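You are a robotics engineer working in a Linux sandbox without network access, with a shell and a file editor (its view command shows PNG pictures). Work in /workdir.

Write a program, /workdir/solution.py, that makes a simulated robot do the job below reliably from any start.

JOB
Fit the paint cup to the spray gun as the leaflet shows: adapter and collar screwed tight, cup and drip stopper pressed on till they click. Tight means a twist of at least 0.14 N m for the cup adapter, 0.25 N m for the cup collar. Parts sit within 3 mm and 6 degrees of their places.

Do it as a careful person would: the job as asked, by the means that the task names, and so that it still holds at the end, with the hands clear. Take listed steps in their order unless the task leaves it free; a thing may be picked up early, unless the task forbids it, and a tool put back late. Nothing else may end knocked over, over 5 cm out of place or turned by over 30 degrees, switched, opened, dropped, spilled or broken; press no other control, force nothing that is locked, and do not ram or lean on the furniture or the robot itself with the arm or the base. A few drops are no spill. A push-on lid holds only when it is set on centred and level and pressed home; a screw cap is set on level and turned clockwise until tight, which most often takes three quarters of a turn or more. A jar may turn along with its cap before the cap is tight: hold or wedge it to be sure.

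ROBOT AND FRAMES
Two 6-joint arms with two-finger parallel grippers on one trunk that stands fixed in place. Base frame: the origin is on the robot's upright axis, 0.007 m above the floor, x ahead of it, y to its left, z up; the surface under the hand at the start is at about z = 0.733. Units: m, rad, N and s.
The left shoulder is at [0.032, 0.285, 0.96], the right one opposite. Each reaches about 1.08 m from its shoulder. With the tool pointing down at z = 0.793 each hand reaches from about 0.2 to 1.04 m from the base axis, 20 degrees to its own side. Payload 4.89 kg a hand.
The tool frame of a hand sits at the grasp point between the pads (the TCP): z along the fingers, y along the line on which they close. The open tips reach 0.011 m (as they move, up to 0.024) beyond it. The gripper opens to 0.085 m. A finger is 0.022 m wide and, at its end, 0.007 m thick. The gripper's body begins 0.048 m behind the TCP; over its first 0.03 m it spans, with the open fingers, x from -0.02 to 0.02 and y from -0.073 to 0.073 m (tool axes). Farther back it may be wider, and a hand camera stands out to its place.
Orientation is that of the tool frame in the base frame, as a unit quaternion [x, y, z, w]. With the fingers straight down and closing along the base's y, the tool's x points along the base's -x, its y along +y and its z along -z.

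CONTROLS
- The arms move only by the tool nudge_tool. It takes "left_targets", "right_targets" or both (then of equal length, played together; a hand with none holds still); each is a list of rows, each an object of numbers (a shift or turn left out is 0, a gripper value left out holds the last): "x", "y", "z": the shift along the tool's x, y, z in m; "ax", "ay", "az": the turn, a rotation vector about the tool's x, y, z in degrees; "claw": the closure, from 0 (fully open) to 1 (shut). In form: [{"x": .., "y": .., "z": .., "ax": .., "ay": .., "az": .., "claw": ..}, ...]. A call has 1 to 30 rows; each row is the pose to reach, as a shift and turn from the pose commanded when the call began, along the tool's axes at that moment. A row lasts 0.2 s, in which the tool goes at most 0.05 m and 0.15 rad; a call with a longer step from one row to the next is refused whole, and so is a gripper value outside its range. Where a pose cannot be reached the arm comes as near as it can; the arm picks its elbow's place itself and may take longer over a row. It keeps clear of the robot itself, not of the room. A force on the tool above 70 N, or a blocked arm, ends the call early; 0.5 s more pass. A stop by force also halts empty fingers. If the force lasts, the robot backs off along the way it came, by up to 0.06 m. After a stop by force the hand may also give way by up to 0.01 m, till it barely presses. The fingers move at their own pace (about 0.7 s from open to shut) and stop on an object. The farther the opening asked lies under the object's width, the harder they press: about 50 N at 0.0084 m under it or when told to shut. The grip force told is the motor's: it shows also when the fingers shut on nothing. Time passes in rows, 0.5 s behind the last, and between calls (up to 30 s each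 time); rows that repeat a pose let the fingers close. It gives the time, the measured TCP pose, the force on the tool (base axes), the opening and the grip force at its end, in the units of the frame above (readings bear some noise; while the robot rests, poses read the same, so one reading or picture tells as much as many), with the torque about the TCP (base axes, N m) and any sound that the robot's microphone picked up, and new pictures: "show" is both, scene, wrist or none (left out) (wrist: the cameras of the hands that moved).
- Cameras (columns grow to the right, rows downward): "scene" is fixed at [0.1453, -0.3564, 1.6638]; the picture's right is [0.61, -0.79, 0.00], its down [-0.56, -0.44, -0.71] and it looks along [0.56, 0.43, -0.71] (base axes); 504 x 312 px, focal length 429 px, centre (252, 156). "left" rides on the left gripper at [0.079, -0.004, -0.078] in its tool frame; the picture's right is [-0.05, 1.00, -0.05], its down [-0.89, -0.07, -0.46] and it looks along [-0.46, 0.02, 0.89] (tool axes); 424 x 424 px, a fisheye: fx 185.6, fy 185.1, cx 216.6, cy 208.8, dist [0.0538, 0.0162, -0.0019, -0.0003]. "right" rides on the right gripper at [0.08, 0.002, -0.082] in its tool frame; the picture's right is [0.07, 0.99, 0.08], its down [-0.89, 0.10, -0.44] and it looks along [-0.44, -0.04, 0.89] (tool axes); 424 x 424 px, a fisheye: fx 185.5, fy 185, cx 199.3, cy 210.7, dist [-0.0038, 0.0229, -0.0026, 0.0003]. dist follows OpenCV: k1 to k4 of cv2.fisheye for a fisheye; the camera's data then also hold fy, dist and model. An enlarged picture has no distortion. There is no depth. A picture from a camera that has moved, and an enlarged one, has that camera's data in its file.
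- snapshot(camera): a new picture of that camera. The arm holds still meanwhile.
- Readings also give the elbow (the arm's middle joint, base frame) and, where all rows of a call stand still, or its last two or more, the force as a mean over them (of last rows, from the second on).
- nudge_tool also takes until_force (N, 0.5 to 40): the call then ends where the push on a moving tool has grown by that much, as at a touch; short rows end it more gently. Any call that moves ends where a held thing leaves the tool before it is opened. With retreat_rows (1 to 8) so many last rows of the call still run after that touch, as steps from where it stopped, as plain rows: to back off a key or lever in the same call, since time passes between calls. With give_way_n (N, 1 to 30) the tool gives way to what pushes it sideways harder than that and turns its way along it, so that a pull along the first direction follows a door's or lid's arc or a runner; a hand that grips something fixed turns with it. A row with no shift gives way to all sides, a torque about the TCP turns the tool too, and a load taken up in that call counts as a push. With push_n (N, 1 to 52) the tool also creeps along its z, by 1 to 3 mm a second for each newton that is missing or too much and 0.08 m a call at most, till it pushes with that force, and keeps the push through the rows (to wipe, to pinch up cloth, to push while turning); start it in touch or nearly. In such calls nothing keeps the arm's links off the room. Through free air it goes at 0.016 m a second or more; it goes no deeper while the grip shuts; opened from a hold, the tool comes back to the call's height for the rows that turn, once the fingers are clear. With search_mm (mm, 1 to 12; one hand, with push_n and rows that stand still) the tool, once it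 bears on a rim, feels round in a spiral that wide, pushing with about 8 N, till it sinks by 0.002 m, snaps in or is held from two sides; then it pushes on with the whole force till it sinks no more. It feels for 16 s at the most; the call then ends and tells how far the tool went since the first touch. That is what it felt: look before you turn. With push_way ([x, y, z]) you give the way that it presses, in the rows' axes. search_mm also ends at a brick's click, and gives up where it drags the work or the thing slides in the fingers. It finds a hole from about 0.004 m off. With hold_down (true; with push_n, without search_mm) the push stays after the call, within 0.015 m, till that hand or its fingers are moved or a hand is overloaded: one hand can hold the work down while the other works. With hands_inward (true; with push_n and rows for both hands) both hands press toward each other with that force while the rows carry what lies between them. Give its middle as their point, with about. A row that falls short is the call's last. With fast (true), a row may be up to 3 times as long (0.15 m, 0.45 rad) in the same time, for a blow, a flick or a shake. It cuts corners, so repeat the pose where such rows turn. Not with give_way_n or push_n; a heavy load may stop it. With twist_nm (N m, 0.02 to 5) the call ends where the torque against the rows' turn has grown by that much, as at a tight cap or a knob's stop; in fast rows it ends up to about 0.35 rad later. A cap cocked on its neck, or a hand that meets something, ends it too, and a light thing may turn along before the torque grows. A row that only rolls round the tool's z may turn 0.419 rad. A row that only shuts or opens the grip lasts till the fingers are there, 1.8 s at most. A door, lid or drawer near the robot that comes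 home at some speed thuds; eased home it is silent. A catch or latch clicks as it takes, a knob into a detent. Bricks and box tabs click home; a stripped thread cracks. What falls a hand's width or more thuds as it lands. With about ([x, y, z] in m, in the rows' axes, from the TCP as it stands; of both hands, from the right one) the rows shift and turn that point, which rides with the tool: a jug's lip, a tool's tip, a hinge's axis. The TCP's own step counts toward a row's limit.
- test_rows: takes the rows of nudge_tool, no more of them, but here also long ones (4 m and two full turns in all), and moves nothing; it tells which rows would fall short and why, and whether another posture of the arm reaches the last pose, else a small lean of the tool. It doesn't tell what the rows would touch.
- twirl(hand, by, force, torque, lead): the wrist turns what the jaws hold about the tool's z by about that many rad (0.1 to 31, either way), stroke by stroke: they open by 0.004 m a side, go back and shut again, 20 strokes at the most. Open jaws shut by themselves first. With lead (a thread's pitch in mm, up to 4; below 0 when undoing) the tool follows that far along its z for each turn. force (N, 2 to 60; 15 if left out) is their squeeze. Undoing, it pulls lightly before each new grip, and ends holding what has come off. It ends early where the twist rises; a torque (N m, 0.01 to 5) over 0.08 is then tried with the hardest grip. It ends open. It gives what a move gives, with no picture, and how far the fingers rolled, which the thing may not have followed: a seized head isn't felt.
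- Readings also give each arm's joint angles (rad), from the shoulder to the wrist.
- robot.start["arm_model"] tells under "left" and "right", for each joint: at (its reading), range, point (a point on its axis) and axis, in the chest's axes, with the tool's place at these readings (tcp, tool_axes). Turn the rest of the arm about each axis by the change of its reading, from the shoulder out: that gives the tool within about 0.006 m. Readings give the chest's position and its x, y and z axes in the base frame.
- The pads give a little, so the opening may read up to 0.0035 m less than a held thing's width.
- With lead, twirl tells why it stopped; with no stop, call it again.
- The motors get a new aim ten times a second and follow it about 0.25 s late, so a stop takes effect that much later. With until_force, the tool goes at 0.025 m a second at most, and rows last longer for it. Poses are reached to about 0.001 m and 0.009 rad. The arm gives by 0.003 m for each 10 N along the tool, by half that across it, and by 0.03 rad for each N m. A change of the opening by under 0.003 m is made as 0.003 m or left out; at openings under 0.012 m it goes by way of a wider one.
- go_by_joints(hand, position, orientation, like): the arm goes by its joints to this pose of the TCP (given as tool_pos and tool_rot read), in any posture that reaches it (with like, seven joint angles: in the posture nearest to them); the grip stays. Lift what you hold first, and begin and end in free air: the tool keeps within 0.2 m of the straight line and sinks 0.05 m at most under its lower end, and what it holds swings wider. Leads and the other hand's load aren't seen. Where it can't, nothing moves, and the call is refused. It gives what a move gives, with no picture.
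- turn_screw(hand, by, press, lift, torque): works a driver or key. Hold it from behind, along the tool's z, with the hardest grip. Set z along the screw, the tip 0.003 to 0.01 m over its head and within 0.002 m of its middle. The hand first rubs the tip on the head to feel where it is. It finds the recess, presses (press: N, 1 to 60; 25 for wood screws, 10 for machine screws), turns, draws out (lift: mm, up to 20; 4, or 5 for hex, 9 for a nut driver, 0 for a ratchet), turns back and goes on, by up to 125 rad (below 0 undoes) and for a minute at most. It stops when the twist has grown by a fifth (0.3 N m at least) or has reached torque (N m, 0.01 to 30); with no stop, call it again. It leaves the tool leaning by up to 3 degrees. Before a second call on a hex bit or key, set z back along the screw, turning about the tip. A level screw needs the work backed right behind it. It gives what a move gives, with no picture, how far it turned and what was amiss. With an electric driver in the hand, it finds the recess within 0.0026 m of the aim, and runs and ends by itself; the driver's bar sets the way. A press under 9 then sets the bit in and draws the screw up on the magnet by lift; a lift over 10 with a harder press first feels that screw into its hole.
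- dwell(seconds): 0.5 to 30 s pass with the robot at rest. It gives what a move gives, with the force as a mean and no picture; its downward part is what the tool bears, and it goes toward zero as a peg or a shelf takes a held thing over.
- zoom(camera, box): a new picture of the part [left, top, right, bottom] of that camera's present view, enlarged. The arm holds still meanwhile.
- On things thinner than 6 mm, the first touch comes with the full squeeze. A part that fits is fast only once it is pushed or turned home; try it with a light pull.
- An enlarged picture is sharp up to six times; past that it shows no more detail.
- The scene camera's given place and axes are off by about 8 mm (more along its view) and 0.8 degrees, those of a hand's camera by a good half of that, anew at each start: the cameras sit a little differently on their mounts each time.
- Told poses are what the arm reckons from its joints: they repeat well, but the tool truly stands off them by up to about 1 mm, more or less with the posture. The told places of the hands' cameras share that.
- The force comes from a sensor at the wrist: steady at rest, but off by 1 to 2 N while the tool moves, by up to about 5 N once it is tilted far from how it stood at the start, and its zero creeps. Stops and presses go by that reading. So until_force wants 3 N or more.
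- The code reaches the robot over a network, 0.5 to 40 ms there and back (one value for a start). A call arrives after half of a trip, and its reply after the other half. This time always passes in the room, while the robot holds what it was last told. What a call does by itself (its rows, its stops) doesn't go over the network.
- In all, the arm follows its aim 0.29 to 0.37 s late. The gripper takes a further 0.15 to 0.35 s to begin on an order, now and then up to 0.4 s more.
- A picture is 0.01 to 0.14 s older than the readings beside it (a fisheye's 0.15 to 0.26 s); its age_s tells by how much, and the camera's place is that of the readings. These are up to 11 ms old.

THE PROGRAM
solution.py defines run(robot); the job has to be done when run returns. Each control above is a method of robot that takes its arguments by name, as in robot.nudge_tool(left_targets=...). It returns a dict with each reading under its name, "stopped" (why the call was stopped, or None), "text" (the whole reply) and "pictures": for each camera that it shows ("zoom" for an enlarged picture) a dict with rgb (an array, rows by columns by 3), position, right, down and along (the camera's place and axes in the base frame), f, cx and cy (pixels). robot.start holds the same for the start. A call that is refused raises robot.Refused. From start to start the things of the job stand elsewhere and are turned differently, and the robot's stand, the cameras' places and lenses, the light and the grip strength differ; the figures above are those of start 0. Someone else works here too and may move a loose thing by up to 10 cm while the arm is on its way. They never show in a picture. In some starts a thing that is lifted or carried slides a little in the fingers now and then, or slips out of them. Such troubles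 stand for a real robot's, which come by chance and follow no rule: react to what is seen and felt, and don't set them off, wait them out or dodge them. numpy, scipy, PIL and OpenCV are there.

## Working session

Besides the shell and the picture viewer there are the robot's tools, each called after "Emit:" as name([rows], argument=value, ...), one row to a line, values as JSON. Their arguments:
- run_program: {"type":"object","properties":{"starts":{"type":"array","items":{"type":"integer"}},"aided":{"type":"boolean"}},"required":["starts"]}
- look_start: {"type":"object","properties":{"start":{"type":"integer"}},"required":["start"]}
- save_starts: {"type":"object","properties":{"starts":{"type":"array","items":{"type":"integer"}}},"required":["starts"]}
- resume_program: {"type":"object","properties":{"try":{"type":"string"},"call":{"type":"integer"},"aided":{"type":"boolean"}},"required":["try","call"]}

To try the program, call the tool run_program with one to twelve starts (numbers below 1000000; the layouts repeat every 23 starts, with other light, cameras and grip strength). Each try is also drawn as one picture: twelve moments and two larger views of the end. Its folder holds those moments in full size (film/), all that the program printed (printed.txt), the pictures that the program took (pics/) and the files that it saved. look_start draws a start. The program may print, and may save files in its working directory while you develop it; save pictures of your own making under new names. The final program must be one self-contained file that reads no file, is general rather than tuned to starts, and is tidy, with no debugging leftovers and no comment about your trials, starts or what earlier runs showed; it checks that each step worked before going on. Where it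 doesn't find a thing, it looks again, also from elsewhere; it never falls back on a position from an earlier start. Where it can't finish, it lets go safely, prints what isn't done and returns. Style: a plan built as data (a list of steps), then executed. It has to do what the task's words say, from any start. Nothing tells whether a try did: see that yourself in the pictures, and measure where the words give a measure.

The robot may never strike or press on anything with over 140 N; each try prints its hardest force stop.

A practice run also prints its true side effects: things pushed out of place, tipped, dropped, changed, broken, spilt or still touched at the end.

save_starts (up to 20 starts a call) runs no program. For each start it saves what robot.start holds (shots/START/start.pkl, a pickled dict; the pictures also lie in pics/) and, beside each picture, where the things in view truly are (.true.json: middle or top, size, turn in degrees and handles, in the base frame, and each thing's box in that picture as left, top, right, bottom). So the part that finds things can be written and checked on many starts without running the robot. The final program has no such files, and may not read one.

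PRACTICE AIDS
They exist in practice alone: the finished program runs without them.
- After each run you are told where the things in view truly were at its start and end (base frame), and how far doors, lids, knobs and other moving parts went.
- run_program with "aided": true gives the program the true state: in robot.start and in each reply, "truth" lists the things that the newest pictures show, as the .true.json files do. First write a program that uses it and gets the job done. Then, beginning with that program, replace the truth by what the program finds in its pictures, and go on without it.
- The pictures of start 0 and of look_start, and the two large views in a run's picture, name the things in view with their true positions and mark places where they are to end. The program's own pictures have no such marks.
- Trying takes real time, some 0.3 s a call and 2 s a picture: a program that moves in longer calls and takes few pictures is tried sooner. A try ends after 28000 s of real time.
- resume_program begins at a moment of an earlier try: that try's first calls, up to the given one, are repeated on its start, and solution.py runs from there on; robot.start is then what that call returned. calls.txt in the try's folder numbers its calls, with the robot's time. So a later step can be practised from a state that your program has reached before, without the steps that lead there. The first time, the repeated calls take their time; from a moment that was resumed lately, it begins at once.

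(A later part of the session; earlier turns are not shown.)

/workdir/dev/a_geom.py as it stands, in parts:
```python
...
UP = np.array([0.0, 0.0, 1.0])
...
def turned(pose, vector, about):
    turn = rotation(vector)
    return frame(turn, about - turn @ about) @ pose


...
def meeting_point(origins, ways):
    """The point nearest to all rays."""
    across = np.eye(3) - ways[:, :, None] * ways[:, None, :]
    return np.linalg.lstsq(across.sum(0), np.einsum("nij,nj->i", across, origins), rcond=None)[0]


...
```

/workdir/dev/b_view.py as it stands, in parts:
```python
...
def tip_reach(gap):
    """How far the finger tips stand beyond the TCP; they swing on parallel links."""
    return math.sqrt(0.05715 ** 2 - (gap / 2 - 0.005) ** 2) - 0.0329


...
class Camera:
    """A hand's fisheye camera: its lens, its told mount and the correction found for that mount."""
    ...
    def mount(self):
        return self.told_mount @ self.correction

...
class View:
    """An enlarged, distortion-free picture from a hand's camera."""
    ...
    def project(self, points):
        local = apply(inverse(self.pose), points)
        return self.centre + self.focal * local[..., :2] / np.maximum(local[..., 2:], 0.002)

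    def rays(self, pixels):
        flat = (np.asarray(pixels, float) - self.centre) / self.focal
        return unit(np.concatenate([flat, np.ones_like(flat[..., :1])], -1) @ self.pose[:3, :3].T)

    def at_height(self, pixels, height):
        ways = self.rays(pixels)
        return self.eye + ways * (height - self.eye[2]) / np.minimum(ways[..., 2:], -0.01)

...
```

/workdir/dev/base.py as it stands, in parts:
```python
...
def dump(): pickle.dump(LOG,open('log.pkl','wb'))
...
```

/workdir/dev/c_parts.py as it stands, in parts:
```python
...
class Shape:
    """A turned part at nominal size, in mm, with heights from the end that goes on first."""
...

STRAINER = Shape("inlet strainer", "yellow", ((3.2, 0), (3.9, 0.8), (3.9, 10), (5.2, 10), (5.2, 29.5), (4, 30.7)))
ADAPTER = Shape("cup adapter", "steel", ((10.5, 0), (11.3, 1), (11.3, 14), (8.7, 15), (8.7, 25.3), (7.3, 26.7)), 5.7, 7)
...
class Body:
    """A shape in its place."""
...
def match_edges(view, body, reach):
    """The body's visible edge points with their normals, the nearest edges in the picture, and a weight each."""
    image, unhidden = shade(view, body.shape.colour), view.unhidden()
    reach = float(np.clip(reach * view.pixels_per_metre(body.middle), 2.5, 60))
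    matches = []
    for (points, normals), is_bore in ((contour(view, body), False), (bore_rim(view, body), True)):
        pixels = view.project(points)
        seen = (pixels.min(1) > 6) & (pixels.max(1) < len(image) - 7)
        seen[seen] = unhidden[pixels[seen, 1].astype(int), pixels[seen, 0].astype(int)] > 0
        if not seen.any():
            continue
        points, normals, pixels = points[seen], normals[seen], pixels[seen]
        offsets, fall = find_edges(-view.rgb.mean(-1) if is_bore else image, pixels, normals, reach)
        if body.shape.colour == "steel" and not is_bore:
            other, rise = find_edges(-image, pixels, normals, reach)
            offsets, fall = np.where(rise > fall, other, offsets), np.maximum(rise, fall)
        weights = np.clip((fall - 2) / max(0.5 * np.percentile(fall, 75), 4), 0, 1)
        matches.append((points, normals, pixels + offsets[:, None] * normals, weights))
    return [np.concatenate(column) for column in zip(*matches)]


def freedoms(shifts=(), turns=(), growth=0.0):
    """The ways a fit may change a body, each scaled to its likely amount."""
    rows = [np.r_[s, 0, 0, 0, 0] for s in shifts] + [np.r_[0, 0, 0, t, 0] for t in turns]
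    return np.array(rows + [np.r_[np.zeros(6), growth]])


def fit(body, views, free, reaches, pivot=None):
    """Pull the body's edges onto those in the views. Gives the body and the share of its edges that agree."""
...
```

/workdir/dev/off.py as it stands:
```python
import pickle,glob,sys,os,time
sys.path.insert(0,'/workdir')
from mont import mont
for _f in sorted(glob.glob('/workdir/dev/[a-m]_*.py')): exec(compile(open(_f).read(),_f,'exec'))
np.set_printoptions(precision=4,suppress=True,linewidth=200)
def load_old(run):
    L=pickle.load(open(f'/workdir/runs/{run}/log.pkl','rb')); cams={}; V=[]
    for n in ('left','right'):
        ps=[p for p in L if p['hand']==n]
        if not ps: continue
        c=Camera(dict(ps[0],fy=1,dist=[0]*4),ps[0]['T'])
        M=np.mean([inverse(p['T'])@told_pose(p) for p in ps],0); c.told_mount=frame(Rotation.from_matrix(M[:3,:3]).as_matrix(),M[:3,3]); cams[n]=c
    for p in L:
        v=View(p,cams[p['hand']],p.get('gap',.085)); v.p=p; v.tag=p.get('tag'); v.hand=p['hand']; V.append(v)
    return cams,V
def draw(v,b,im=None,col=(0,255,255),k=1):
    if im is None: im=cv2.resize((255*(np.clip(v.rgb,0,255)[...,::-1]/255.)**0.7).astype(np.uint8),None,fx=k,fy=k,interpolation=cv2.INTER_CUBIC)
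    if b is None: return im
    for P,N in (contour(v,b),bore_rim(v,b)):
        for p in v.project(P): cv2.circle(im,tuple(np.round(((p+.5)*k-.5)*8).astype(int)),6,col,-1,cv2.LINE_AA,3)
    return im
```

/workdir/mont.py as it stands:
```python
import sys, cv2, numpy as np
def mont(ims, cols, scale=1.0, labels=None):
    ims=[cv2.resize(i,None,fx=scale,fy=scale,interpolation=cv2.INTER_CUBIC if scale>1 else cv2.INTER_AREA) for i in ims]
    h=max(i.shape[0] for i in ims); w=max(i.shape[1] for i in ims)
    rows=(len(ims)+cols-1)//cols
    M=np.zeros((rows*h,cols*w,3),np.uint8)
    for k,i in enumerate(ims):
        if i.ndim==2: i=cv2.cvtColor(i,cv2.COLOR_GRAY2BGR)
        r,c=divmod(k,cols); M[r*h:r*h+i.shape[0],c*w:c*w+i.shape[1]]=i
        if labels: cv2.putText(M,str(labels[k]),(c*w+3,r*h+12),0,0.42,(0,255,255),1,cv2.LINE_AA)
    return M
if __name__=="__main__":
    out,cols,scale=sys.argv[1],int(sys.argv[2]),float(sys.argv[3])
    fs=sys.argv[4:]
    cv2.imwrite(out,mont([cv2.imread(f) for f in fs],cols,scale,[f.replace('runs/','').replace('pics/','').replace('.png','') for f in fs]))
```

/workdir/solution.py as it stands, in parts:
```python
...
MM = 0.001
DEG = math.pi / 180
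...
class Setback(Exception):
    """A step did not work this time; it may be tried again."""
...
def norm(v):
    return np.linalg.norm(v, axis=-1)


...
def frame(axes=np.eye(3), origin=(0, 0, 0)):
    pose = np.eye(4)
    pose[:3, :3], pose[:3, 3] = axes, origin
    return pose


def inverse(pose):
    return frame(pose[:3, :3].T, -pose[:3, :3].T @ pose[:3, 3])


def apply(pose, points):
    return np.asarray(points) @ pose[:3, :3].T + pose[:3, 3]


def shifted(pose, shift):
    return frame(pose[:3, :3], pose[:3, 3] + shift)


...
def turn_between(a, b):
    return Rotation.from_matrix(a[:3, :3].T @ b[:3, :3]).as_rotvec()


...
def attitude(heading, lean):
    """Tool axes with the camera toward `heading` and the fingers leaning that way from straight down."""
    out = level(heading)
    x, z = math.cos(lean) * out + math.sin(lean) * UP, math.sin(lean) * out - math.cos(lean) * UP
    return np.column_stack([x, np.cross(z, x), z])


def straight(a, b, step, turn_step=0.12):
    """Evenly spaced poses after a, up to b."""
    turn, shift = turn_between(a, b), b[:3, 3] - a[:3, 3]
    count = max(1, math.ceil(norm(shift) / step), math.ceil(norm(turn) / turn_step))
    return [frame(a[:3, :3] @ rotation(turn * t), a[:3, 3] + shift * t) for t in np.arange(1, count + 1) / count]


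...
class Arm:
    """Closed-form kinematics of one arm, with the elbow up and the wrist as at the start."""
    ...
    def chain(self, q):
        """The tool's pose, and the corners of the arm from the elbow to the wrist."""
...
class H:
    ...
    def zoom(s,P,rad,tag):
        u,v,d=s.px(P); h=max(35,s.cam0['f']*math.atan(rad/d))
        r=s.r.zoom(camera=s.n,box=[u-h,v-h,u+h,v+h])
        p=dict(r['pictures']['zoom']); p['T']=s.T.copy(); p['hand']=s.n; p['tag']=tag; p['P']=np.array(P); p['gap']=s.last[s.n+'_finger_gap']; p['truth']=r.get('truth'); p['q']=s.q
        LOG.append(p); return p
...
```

View /workdir/tmp/a.png

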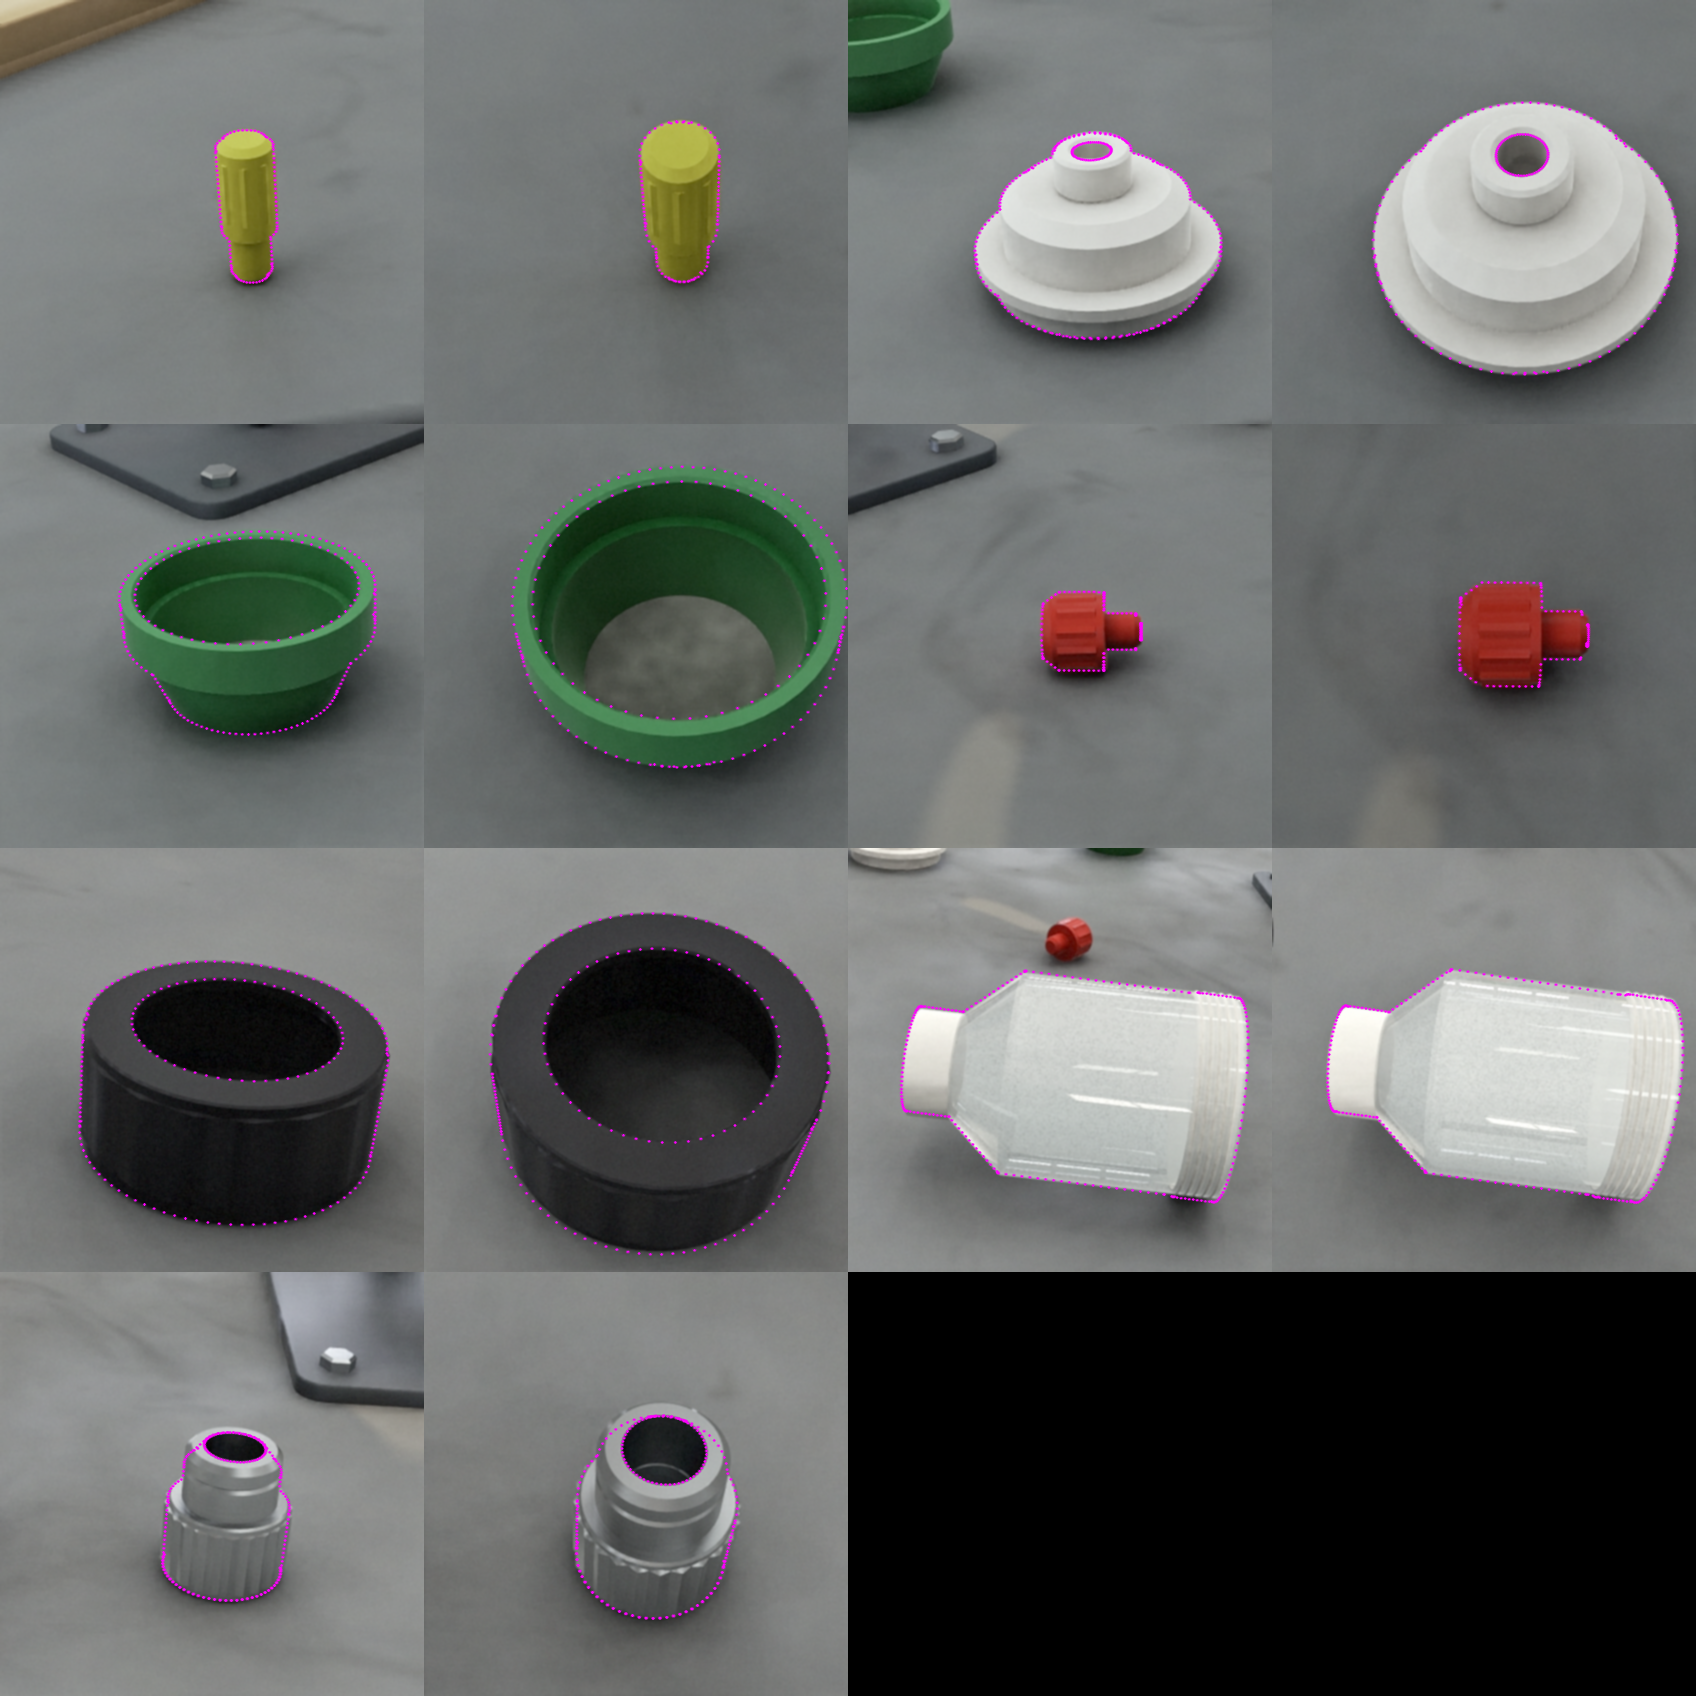

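```bash
cd /workdir; python3 - <<'EOF'
s=open('dev/c_parts.py').read()
a=s.index('STRAINER = Shape'); b=s.index('PARTS = ')
s=s[:a]+'''STRAINER = Shape("inlet strainer", "yellow", ((3.1, 0), (4.1, 1.3), (4.1, 10.8), (5.4, 10.8), (5.4, 29), (4.1, 30.5)))
ADAPTER = Shape("cup adapter", "steel", ((10.8, 0), (11.4, 0.8), (11.4, 14.7), (9, 15), (9, 24.8), (7.5, 26.5)), 5.7, 7.5)
CUP = Shape("paint cup", "white", ((12.6, 0), (12.6, 10.4), (24.2, 24), (24.2, 64), (24.4, 65), (24.4, 75.1)))
SIEVE = Shape("cup sieve", "green", ((17, 0), (22.3, 13.8), (24.3, 13.8), (24.3, 22.4)), 21.3)
LID = Shape("cup lid", "white", ((19, 0), (20.9, 1.7), (20.9, 7.9), (24.2, 7.9), (24.2, 9.9), (18.4, 9.9),
                                 (18.4, 19.5), (15, 22.3), (7.4, 22.3), (7.4, 29.6)), 3.7)
COLLAR = Shape("cup collar", "black", ((28.2, 0), (28.2, 22), (27.4, 24.3)), 19.5)
STOPPER = Shape("drip stopper", "red", ((2.4, 0), (3.5, 1.1), (3.5, 7.2), (7.5, 7.2), (7.5, 16.3), (5.4, 18.9)))
INLET = Shape("gun inlet", "steel", ((7, 0), (7, 10), (6, 11)), 4.6)
'''+s[b:]
s=s.replace('''        if body.shape.colour == "steel" and not is_bore:
''','''        if body.shape.colour == "steel" and not is_bore:  # bare metal is lighter here and darker there
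''')
open('dev/c_parts.py','w').write(s)
EOF
cat > tmp/t2.py <<'EOF'
exec(open('dev/off.py').read())
cams,V=load_old('003_start0'); cal=pickle.load(open('tmp/cal0.pkl','rb'))
for n in cams: cams[n].correction=cal[n][0]
vs=[V[3],V[4],V[5],V[6],V[7]]
P=meeting_point(np.array([v.eye for v in vs]),np.array([v.rays(p) for v,p in zip(vs,[(216,192),(221,196),(123,171),(169,221),(175,225)])]))
print(P)
b=Body(INLET,P-UP*.011,UP,1)
b,s=fit(b,vs,freedoms(np.eye(3)*.002),[.001,.0005]); print(b.top,s)
ims=[]
for v in vs:
    im=draw(v,b,k=3,col=(255,0,255)); u,w=(v.project(b.middle)*3).astype(int); ims.append(im[w-170:w+170,u-170:u+170])
cv2.imwrite('tmp/a.png',mont(ims,5))
vs=[V[3],V[4],V[6],V[7]]
for n,px in dict(cap=[(254,148),(253,138),(156,168),(130,222)],knob=[(96,125),(93,115),(130,287),(264,283)],rear=[(108,205),(118,201),(174,300),(273,242)],horn=[(286,148),(293,139),(153,143),(100,216)]).items():
    print(n,meeting_point(np.array([v.eye for v in vs]),np.array([v.rays(p) for v,p in zip(vs,px)]))-b.top)
print(V[7].at_height([(108,179),(93,272),(283,208),(263,303)],.737)-b.top)
EOF
python3 tmp/t2.py
```

```text
[0.8528 0.0366 0.8635]
[0.8524 0.037  0.8637] 0.4475873544093178
cap [-0.0018  0.0258 -0.0366]
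knob [-0.0183 -0.0829 -0.0558]
rear [ 0.0074 -0.0668 -0.0053]
horn [-0.0049  0.0476 -0.0307]
[[ 0.0381  0.0617 -0.1267]
 [-0.0508  0.0512 -0.1267]
 [ 0.0567 -0.1074 -0.1267]
 [-0.036  -0.1117 -0.1267]]
```

View /workdir/tmp/a.png

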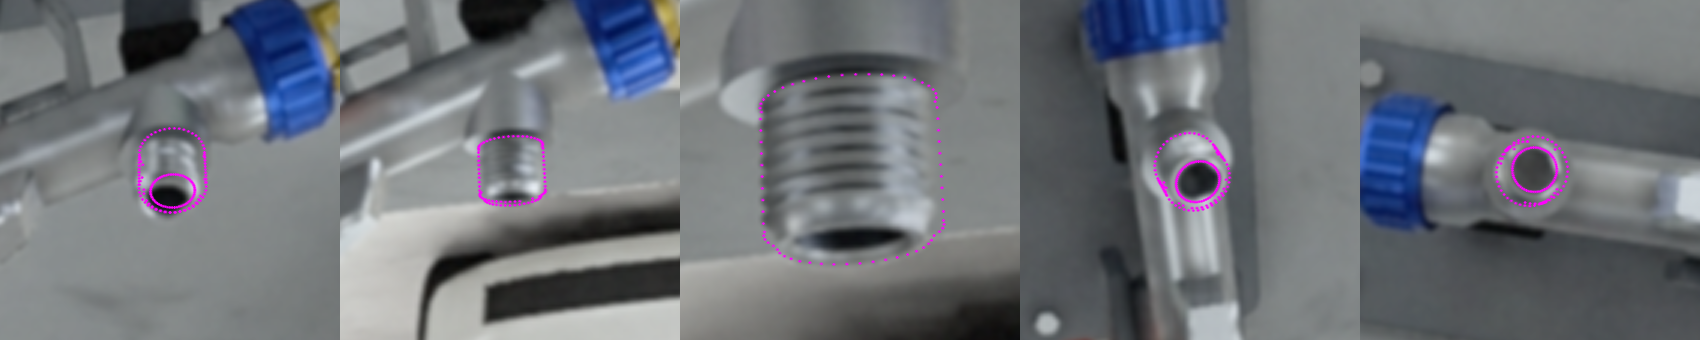

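```bash
cd /workdir; cat > dev/d_hand.py <<'EOF'


# ---------------------------------------------------------------- the hands

OPEN = 0.0853
OPENINGS = ((0.0, 0.0127, 0.0343, 0.0591, OPEN), (1.0, 0.85, 0.6, 0.3, 0.0))  # gaps, and the closures that give them


class Hand:
    """One arm with its gripper and camera."""

    def __init__(self, robot, name):
        self.robot, self.name, self.reply = robot, name, robot.start
        self.arm = Arm(robot.start, name)
        self.camera = Camera(robot.start["pictures"][name], self.pose)

    def reading(self, name):
        return np.array(self.reply[f"{self.name}_{name}"])

    @property
    def pose(self):
        return frame(Rotation.from_quat(self.reading("tool_rot")).as_matrix(), self.reading("tool_pos"))

    @property
    def joints(self):
        return np.delete(self.reading("joint angles"), 2)

    @property
    def gap(self):
        return float(self.reading("finger_gap"))

    def play(self, poses, gap=None, **options):
        """One call through the poses, which are taken as steps from where the tool stands."""
        back, rows = inverse(self.pose), []
        for pose in poses:
            step = back @ pose
            values = (*step[:3, 3], *np.degrees(turn_between(np.eye(4), step)))
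            rows.append({key: round(float(v), 6) for key, v in zip(("x", "y", "z", "ax", "ay", "az"), values)})
            if gap is not None:
                rows[-1]["claw"] = float(np.interp(gap, *OPENINGS))
        self.reply = self.robot.nudge_tool(**{f"{self.name}_targets": rows}, **options)
        return self.reply

    def follow(self, poses, gap=None):
        for first in range(0, len(poses), 28):
            chunk = poses[first:first + 28]
            reply = self.play(straight(self.pose, chunk[0], 0.048, 0.14) + chunk[1:], gap)
            if reply["stopped"]:
                raise Setback(f"the {self.name} hand was stopped: {reply['stopped']}")

    def move(self, pose, step=0.02, gap=None):
        self.follow(straight(self.pose, pose, step), gap)

    def set_gap(self, gap):
        self.play([self.pose] * 2, gap)

    def look(self, point, radius):
        box = self.camera.box(apply(inverse(self.pose), point), radius)
        return View(self.robot.zoom(camera=self.name, box=box)["pictures"]["zoom"], self.camera, self.gap)

    def aimed(self, point, axes, distance, off_axis):
        """The pose with these axes that has the point before the camera, `off_axis` from the fingers' way."""
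        sight = distance * np.array([-math.sin(off_axis), 0, math.cos(off_axis)])
        return frame(axes, point - axes @ (self.camera.mount[:3, 3] + sight))

    def sweep(self, a, b, step=0.04):
        """The tool's poses as the joints turn evenly from a to b."""
        coarse = [self.arm.chain(q)[0] for q in np.linspace(a, b, 9)]
        pace = max(max(norm(p[:3, 3] - q[:3, 3]) / step, norm(turn_between(p, q)) / 0.125)
                   for p, q in zip(coarse, coarse[1:]))
        return [self.arm.chain(q)[0] for q in np.linspace(a, b, math.ceil(8 * pace) + 1)[1:]]
EOF
cat > dev/x_exp.py <<'EOF'

import pickle, builtins
np.set_printoptions(precision=4,suppress=True,linewidth=200)
LOG=[]; _out=open('log.txt','w')
def print(*a): builtins.print(*a,file=_out,flush=True)
def setup(robot):
    if 'arm_model' not in robot.start or 'left' not in robot.start.get('pictures',{}):
        robot.start['arm_model']=ARM
        robot.start['pictures']={n:robot.snapshot(camera=n)['pictures'][n] for n in ('left','right')}
    hs=[Hand(robot,n) for n in ('left','right')]
    for h in hs: h.camera.correction=np.array(CAL[h.name])
    return hs
def shot(h,P,rad,tag=''):
    p=dict(h.robot.zoom(camera=h.name,box=h.camera.box(apply(inverse(h.pose),P),rad))['pictures']['zoom'])
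    p.update(T=h.pose,hand=h.name,tag=tag,P=np.array(P),gap=h.gap); LOG.append(p); pickle.dump(LOG,open('log.pkl','wb'))
    return View(p,h.camera,h.gap)
def jgo(h,T,gap=None):
    q=h.arm.joints(T); assert q is not None,T
    h.follow(h.sweep(h.joints,q),gap)
def rep(h,msg='',ref=None):
    r=h.reply
    extra=[l for l in r['text'].split('\n') if not l.startswith(('time','left_','right_','chest','left joints','right joints'))]
    print(msg,'t',r['time'],((h.pose[:3,3]-(0 if ref is None else ref))*1000).round(1),'F',h.reading('ft_force'),'M',h.reading('torque'),'gap',h.gap,h.reading('grasp_force'),r['stopped'] or '',extra or '')
def grasp(foot,axes,h,width,depth,x=0):
    return frame(axes,np.array(foot)+UP*h*MM-axes@[x*MM,0,tip_reach(width*MM)-depth*MM])
def way(h): return [float(v) for v in h.pose[:3,:3].T@-UP]
Z=0.733; IN=np.array([0.8524,0.0368,0.8640])
EOF
python3 - <<'EOF'
import pickle
c=pickle.load(open('tmp/cal0.pkl','rb')); st=pickle.load(open('shots/0/start.pkl','rb'))
open('dev/x_exp.py','a').write('CAL=%r\nARM=%r\n'%({n:c[n][0].tolist() for n in c},st['arm_model']))
EOF
cat > mkexp.sh <<'EOF'
cat dev/[a-d]_*.py dev/x_exp.py - > solution.py
EOF
cat > show.py <<'EOF'
import pickle,cv2,sys,glob,numpy as np
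from mont import mont
run=sorted(glob.glob('runs/*'))[-1] if len(sys.argv)<2 or sys.argv[1]=='-' else 'runs/'+sys.argv[1]
print(run); print(open(run+'/log.txt').read())
L=pickle.load(open(run+'/log.pkl','rb'))
def up(p):
    im=p['rgb'][:,:,::-1]; d,r=p['down'][2],p['right'][2]
    if p['along'][2]<-.8: return im.copy()
    return np.rot90(im,(0 if d<0 else 2) if abs(d)>abs(r) else (1 if r>0 else 3)).copy()
cv2.imwrite('tmp/a.png',mont([up(p) for p in L],5,0.75,[f"{i} {p['hand']} {p['tag']}" for i,p in enumerate(L)]))
EOF
sh mkexp.sh <<'EOF'
def run(robot):
    L,R=setup(robot)
    jgo(R,R.aimed(IN+UP*.02,attitude(215*DEG,-55*DEG),0.28,20*DEG))
    A=attitude(100*DEG,0)
    jgo(L,shifted(frame(A,IN),UP*.1))
    for d in ([0,0,.04],[0,-.06,.04],[-.05,-.03,.04]):
        L.move(shifted(frame(A,IN),d)); shot(L,IN,.012,'inlet')
    shot(R,IN,.02,'inlet')
    G=grasp([.6047,.2547,Z],A,20,11,6)
    jgo(L,shifted(G,UP*.2),0.03); L.move(shifted(G,UP*.03)); L.move(G,.01); rep(L,'at',G[:3,3])
    L.move(G); rep(L,'at',G[:3,3])
    L.set_gap(0.005); rep(L,'grip',G[:3,3]); shot(L,G[:3,3]-UP*.02,.025,'held')
    L.move(shifted(G,UP*.2)); rep(L,'lift',G[:3,3])
    P=grasp(IN-UP*.0108,A,20,11,6)
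    jgo(L,shifted(P,UP*.06)); L.move(shifted(P,UP*.016),.01); rep(L,'hover',P[:3,3])
    for d in (.3,.3,.3,.3,-.3,-.3,-.3,-.3):
        L.move(shifted(L.pose,[d*MM,d*MM,0])); rep(L,'step %s'%d,P[:3,3])
    for i in range(2): L.move(shifted(P,UP*.016)); rep(L,'hover',P[:3,3])
    shot(L,IN+UP*.01,.025,'hover'); shot(R,IN+UP*.01,.02,'hover')
    L.play(straight(L.pose,shifted(P,-UP*.003),.001),until_force=4); rep(L,'down',P[:3,3])
    shot(L,IN+UP*.01,.025,'down'); shot(R,IN+UP*.01,.02,'down')
EOF
```

```text
(no output)
```

Emit:
run_program(starts=[0], aided=true)

```text
start 0: the program ran to its end; ended at 41 s after 33 calls; force stops 0; side effects: cup strainer is still touched; picture: runs/007_start0/film.png
truly, at the start (base frame, m): inlet strainer middle [0.605, 0.255, 0.748], turned -6.0 degrees; cup sieve middle [0.733, 0.122, 0.744], turned -141.0 degrees; cup lid middle [0.627, 0.064, 0.748], turned 128.0 degrees; cup adapter middle [0.804, -0.157, 0.746], turned 171.0 degrees; paint cup middle [0.719, -0.166, 0.757], turned -2.0 degrees; cup collar middle [0.88, -0.342, 0.745], turned -22.0 degrees; drip stopper middle [0.713, -0.038, 0.74], turned -125.0 degrees; cup holder middle [0.766, 0.301, 0.741], turned -49.0 degrees
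truly, at the end (base frame, m): inlet strainer middle [0.853, 0.037, 0.867], turned -6.0 degrees; cup sieve middle [0.733, 0.122, 0.744], turned -141.0 degrees; cup lid middle [0.627, 0.064, 0.748], turned 128.0 degrees; cup adapter middle [0.804, -0.157, 0.746], turned 171.0 degrees; paint cup middle [0.719, -0.166, 0.757], turned -2.0 degrees; cup collar middle [0.88, -0.342, 0.745], turned -22.0 degrees; drip stopper middle [0.713, -0.038, 0.74], turned -125.0 degrees; cup holder middle [0.766, 0.301, 0.741], turned -49.0 degrees; leaflet middle [1.096, 0.294, 0.859], turned -104.0 degrees; supply box middle [1.183, -0.225, 0.78], turned -95.0 degrees
```

```bash
cd /workdir; python3 show.py
```

```text
runs/007_start0
at t 17.7 [ 0.  -0.1  0.4] F [ 0.5  0.1 -0.6] M [-0.02  0.06  0.02] gap 0.0299 0.1  
at t 18.5 [-0.1 -0.2  0.3] F [-0.3  0.3 -0.1] M [-0.05 -0.06  0.02] gap 0.0299 0.0  
grip t 20.6 [-0.1 -0.2  0.3] F [-0.1  0.4 -0.2] M [-0.06 -0.03  0.03] gap 0.0104 30.5  
lift t 23.3 [ -0.3  -0.5 199.9] F [ 0.1  0.  -0.7] M [0.   0.04 0.  ] gap 0.0104 30.9  
hover t 27.9 [-0.5 -0.1 15.9] F [-0.3  0.5  0.4] M [-0.06 -0.03  0.01] gap 0.0104 30.8  
step 0.3 t 28.7 [ 0.3  0.5 15.9] F [0.3 0.1 0.5] M [0.   0.04 0.01] gap 0.0104 30.6  
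step 0.3 t 29.6 [ 0.3  0.5 15.9] F [0.2 0.  0.3] M [0.01 0.03 0.01] gap 0.0104 31.3  
step 0.3 t 30.4 [ 0.3  0.5 15.9] F [ 0.2 -0.1  0.5] M [0.02 0.04 0.  ] gap 0.0104 31.3  
step 0.3 t 31.2 [ 1.   1.1 15.8] F [-0.4  0.  -0.3] M [-0.01 -0.05  0.01] gap 0.0104 30.8  
step -0.3 t 32.1 [ 1.   1.  15.9] F [-0.4  0.   0.2] M [ 0.   -0.04  0.01] gap 0.0104 30.5  
step -0.3 t 32.9 [ 0.3  0.4 15.9] F [-0.1 -0.3 -0.3] M [0.03 0.   0.  ] gap 0.0104 30.6  
step -0.3 t 33.8 [ 0.3  0.4 15.9] F [-0.2 -0.4 -0.2] M [ 0.05 -0.02  0.  ] gap 0.0104 30.8  
step -0.3 t 34.6 [ 0.3  0.4 15.9] F [-0.3 -0.1 -0.5] M [ 0.   -0.03  0.01] gap 0.0104 30.7  
hover t 35.4 [-0.4 -0.3 15.9] F [ 0.9 -0.5  0.1] M [0.06 0.15 0.02] gap 0.0104 30.4  
hover t 36.3 [ 0.3  0.6 16.7] F [-0.6 -0.1 -0.1] M [ 0.02 -0.05  0.01] gap 0.0104 31.2  
down t 40.9 [-0.3  0.  -0.8] F [-0.1  0.6  3.2] M [-0.03  0.06  0.03] gap 0.0104 30.9  
```

View /workdir/tmp/a.png

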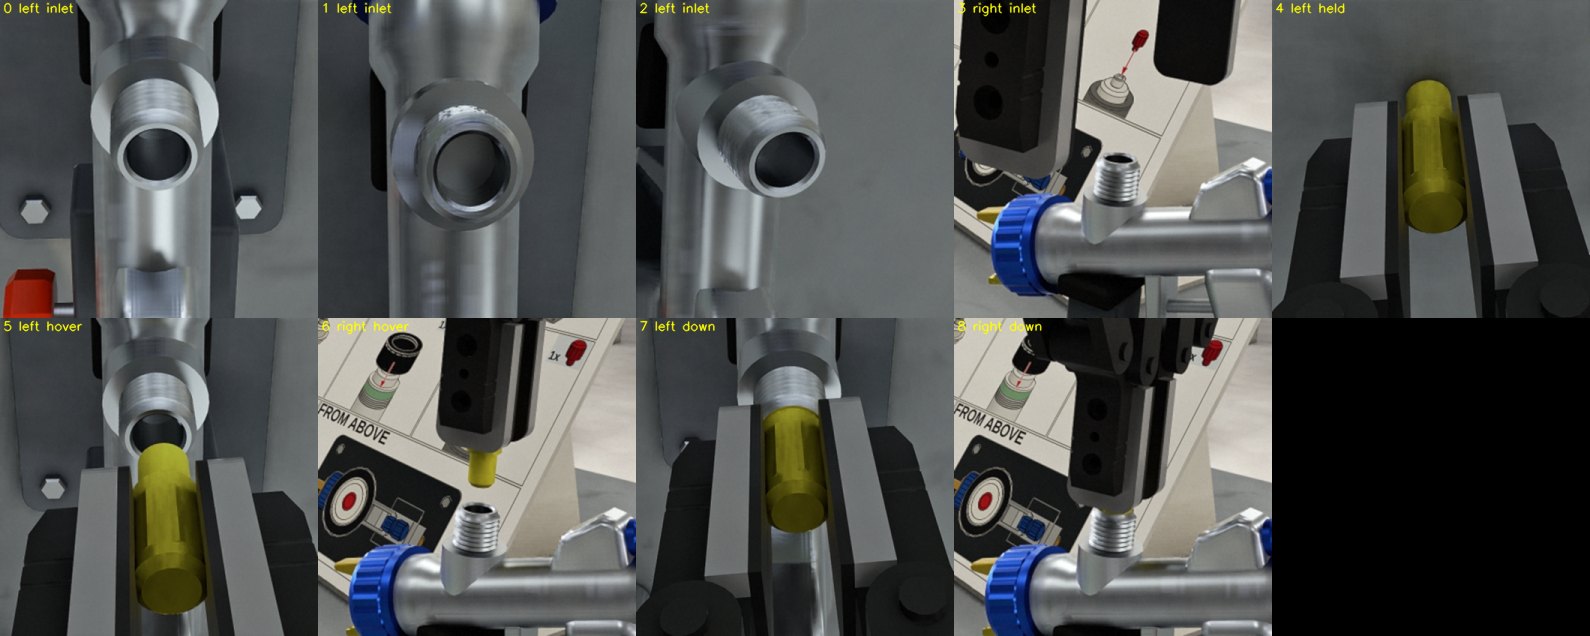

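```bash
cd /workdir; sh mkexp.sh <<'EOF'
def run(robot):
    L,R=setup(robot)
    L.set_gap(.025); L.move(shifted(L.pose,UP*.08))
    jgo(L,L.aimed(IN+UP*.03,attitude(150*DEG,-55*DEG),0.30,20*DEG),OPEN); shot(L,IN+UP*.01,.02,'seated')
    A=attitude(340*DEG,10*DEG)
    G=grasp([.8046,-.1571,Z],A,10,23,5)
    jgo(R,shifted(R.pose,UP*.05))
    jgo(R,shifted(G,UP*.2),0.04); R.move(shifted(G,UP*.03)); R.move(G,.01); rep(R,'at',G[:3,3])
    R.set_gap(0.012); rep(R,'grip',G[:3,3]); shot(R,G[:3,3]-UP*.02,.025,'held')
    R.move(shifted(G,UP*.2)); rep(R,'lift',G[:3,3])
    P=grasp(IN,attitude(10*DEG,10*DEG),10,23,5)
    jgo(R,shifted(P,UP*.06)); R.move(shifted(P,UP*.025),.01); rep(R,'hover',P[:3,3])
    shot(R,IN+UP*.03,.025,'hover'); shot(L,IN+UP*.02,.02,'hover')
    R.play(straight(R.pose,shifted(P,-UP*.012),.0013),until_force=4); rep(R,'down',P[:3,3])
    shot(L,IN+UP*.01,.02,'down')
    for k in range(12):
        rows=[turned(R.pose,-UP*5*DEG*i,IN) for i in range(1,13)]
        print([R.arm.joints(r) is not None for r in rows[-1:]])
        R.play(rows,push_n=6,push_way=way(R),twist_nm=0.2); rep(R,'turn %.1f'%(math.atan2(R.pose[1,0],R.pose[0,0])/DEG),P[:3,3])
        if R.reply['stopped']: break
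        R.set_gap(.034); rep(R,'open',P[:3,3]); shot(L,IN+UP*.01,.02,'turn')
        Q=shifted(P,UP*(R.pose[2,3]-P[2,3]))
        R.follow([turned(Q,-UP*6*DEG*i,IN) for i in range(9,-1,-1)]); R.set_gap(.012); rep(R,'grip',P[:3,3])
    shot(L,IN+UP*.01,.02,'end')
EOF
```

```text
(no output)
```

Emit:
resume_program(try="007_start0", call=33, aided=true)

```text
start 0: the program ran to its end; ended at 182 s after 80 calls; force stops 0; side effects: cup adapter is still touched; picture: runs/008_start0/film.png
truly, at the start (base frame, m): inlet strainer middle [0.605, 0.255, 0.748], turned -6.0 degrees; cup sieve middle [0.733, 0.122, 0.744], turned -141.0 degrees; cup lid middle [0.627, 0.064, 0.748], turned 128.0 degrees; cup adapter middle [0.804, -0.157, 0.746], turned 171.0 degrees; paint cup middle [0.719, -0.166, 0.757], turned -2.0 degrees; cup collar middle [0.88, -0.342, 0.745], turned -22.0 degrees; drip stopper middle [0.713, -0.038, 0.74], turned -125.0 degrees; cup holder middle [0.766, 0.301, 0.741], turned -49.0 degrees
truly, at the end (base frame, m): inlet strainer middle [0.852, 0.037, 0.867], turned -5.0 degrees; cup sieve middle [0.733, 0.122, 0.744], turned -141.0 degrees; cup lid middle [0.627, 0.064, 0.748], turned 128.0 degrees; cup adapter middle [0.853, 0.037, 0.867], turned -154.0 degrees; paint cup middle [0.719, -0.166, 0.757], turned -2.0 degrees; cup collar middle [0.88, -0.342, 0.745], turned -22.0 degrees; drip stopper middle [0.713, -0.038, 0.74], turned -125.0 degrees; cup holder middle [0.766, 0.301, 0.741], turned -49.0 degrees; leaflet middle [1.096, 0.294, 0.859], turned -104.0 degrees; supply box middle [1.183, -0.225, 0.78], turned -95.0 degrees
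```

```bash
cd /workdir; python3 show.py
```

```text
runs/008_start0
at t 57.1 [0.8 0.1 0. ] F [-0.8 -0.3  0.4] M [ 0.01 -0.12  0.02] gap 0.04 0.0  
grip t 58.7 [ 0.8  0.1 -0.1] F [-0.9 -0.5  0.1] M [ 0.06 -0.15  0.03] gap 0.0223 45.4  
lift t 61.6 [ -0.2   0.2 199.6] F [-1.  -0.2 -1.3] M [ 0.   -0.19  0.  ] gap 0.0223 46.2  
hover t 64.9 [ 0.5 -0.  25.6] F [-1.  -0.2 -0.1] M [ 0.02 -0.15  0.01] gap 0.0223 45.4  
down t 70.4 [ 0.4 -0.2 -2.4] F [-0.6  0.5 -0.4] M [-0.01 -0.16  0.01] gap 0.0223 45.9 stopped in row 25 (right hand): the force on the tool changed by as much as was asked; the commanded pose now lies on the row's line, as far along as the tool got ["stopped in row 25 (right hand): the force on the tool changed by as much as was asked; the commanded pose now lies on the row's line, as far along as the tool got"]
[False]
turn -50.1 t 73.5 [ 1.8  2.5 -7.3] F [5.6 1.6 5.7] M [ 0.03 -0.14  0.06] gap 0.022 45.5  
open t 75.8 [ 1.8  2.5 -7.3] F [-0.9 -0.2 -0.8] M [-0.01 -0.17  0.02] gap 0.0346 0.0  
grip t 79.9 [ -1.2  -0.3 -10.8] F [-0.6 -1.4 -0.6] M [-0.07 -0.19 -0.02] gap 0.022 44.6  
[False]
turn -50.0 t 82.9 [  0.3   4.2 -11.1] F [ 1.5 -2.7  4.1] M [ 0.11 -0.2   0.06] gap 0.022 44.5  
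open t 85.2 [  0.3   4.2 -11.1] F [-1.1 -0.9 -0.9] M [ 0.11 -0.18  0.03] gap 0.0346 0.0  
grip t 89.5 [ -0.3  -0.2 -14.1] F [-0.3 -1.9 -0.4] M [-0.05 -0.14 -0.01] gap 0.022 44.3  
[True]
turn -49.8 t 92.5 [  0.9   3.4 -14.5] F [ 2.7 -0.9  5.1] M [ 0.   -0.09  0.07] gap 0.022 44.5  
open t 94.4 [  1.    3.4 -14.4] F [-1.5 -0.6  0.3] M [ 0.09 -0.24  0.03] gap 0.0346 0.1  
grip t 98.5 [ -0.1  -0.1 -16.4] F [-2.6 -2.2  3.6] M [ 0.03 -0.14  0.  ] gap 0.022 45.2  
[True]
turn -49.9 t 101.5 [  0.9   3.4 -16.7] F [0.6 1.2 5.4] M [ 0.02 -0.04  0.05] gap 0.022 45.1  
open t 103.3 [  0.9   3.4 -16.7] F [-0.5 -0.8  0.2] M [ 0.12 -0.09  0.02] gap 0.0338 0.0  
grip t 107.7 [ -0.8  -0.3 -16.5] F [-3.6 -2.4  6.5] M [-0.1  -0.12 -0.03] gap 0.022 45.0  
[True]
turn -50.1 t 110.7 [  0.6   3.7 -16.5] F [-1.  -0.1  3.2] M [ 0.07 -0.06  0.06] gap 0.022 44.6  
open t 112.5 [  0.6   3.7 -16.4] F [-0.6 -1.  -1.1] M [ 0.09 -0.13  0.04] gap 0.0338 0.0  
grip t 116.8 [ -0.3  -0.1 -16.2] F [-5.5 -2.1  5.4] M [-0.05 -0.17 -0.03] gap 0.022 45.0  
[True]
turn -50.2 t 119.9 [  1.    3.5 -16.2] F [-6.4 -2.1  4.2] M [ 0.04 -0.13  0.03] gap 0.022 45.1  
open t 122.2 [  1.    3.4 -16.2] F [-0.9 -0.5 -0.3] M [ 0.05 -0.14  0.03] gap 0.0338 0.0  
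grip t 126.5 [ -0.5  -0.4 -16.1] F [-3.4 -2.1  4.7] M [-0.02 -0.22 -0.03] gap 0.022 44.3  
[True]
turn -49.9 t 129.6 [  1.1   3.6 -16.5] F [-6.5 -2.3  5. ] M [ 0.07 -0.29  0.06] gap 0.022 43.7  
open t 131.4 [  1.1   3.6 -16.5] F [-1.7 -0.9 -0.2] M [ 0.09 -0.27  0.05] gap 0.0338 0.0  
grip t 135.7 [ -0.1  -0.2 -16.2] F [-3.6 -2.4  4.8] M [-0.12 -0.12 -0.04] gap 0.022 44.3  
[True]
turn -49.8 t 138.8 [  1.1   3.4 -16.3] F [-0.7  0.3  4.8] M [ 0.1  -0.07  0.05] gap 0.022 44.5  
open t 140.4 [  1.1   3.4 -16.3] F [-0.8 -1.  -0.7] M [ 0.1  -0.15  0.03] gap 0.0346 0.0  
grip t 144.7 [ -0.2  -0.3 -16.3] F [-3.6 -2.3  5.4] M [-0.13 -0.11 -0.03] gap 0.022 44.2  
[True]
turn -50.1 t 147.8 [  0.9   3.6 -16.3] F [0.4 2.  5.8] M [-0.02 -0.09  0.05] gap 0.022 44.3  
open t 150.2 [  1.    3.6 -16.3] F [-1.3 -0.5 -1. ] M [ 0.05 -0.23  0.02] gap 0.0346 0.1  
grip t 154.6 [ -0.2  -0.2 -16.2] F [-3.7 -0.8  5.2] M [-0.13 -0.13 -0.03] gap 0.022 45.1  
[True]
turn -50.2 t 157.6 [  1.1   3.1 -16.5] F [-0.5  1.1  5.9] M [ 0.08 -0.11  0.08] gap 0.022 44.2  
open t 159.4 [  1.1   3.1 -16.4] F [-1.3 -0.5 -0.1] M [ 0.06 -0.22  0.04] gap 0.0346 0.0  
grip t 163.6 [ -0.8  -0.2 -16.3] F [-5.3 -1.9  6.1] M [-0.19 -0.1  -0.03] gap 0.022 44.3  
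[True]
turn -50.1 t 166.6 [  0.7   3.7 -16.6] F [-4.8 -2.3  5. ] M [ 0.16 -0.09  0.05] gap 0.022 44.2  
open t 168.4 [  0.7   3.7 -16.7] F [-0.5 -1.1 -0.4] M [ 0.15 -0.09  0.04] gap 0.0346 0.1  
grip t 172.8 [  0.3   0.1 -16.1] F [-4.4 -1.4  4.3] M [-0.11 -0.18 -0.04] gap 0.022 43.6  
[True]
turn -49.9 t 175.8 [  1.5   2.8 -16.3] F [-1.1  0.7  4.9] M [0.04 0.   0.04] gap 0.022 43.8  
open t 177.8 [  1.5   2.8 -16.3] F [-0.7 -0.9 -0.5] M [ 0.11 -0.12  0.03] gap 0.0346 0.0  
grip t 182.2 [  0.   -0.1 -16.3] F [-0.7 -1.7  4.5] M [ 0.   -0.18 -0.02] gap 0.022 44.4  
```

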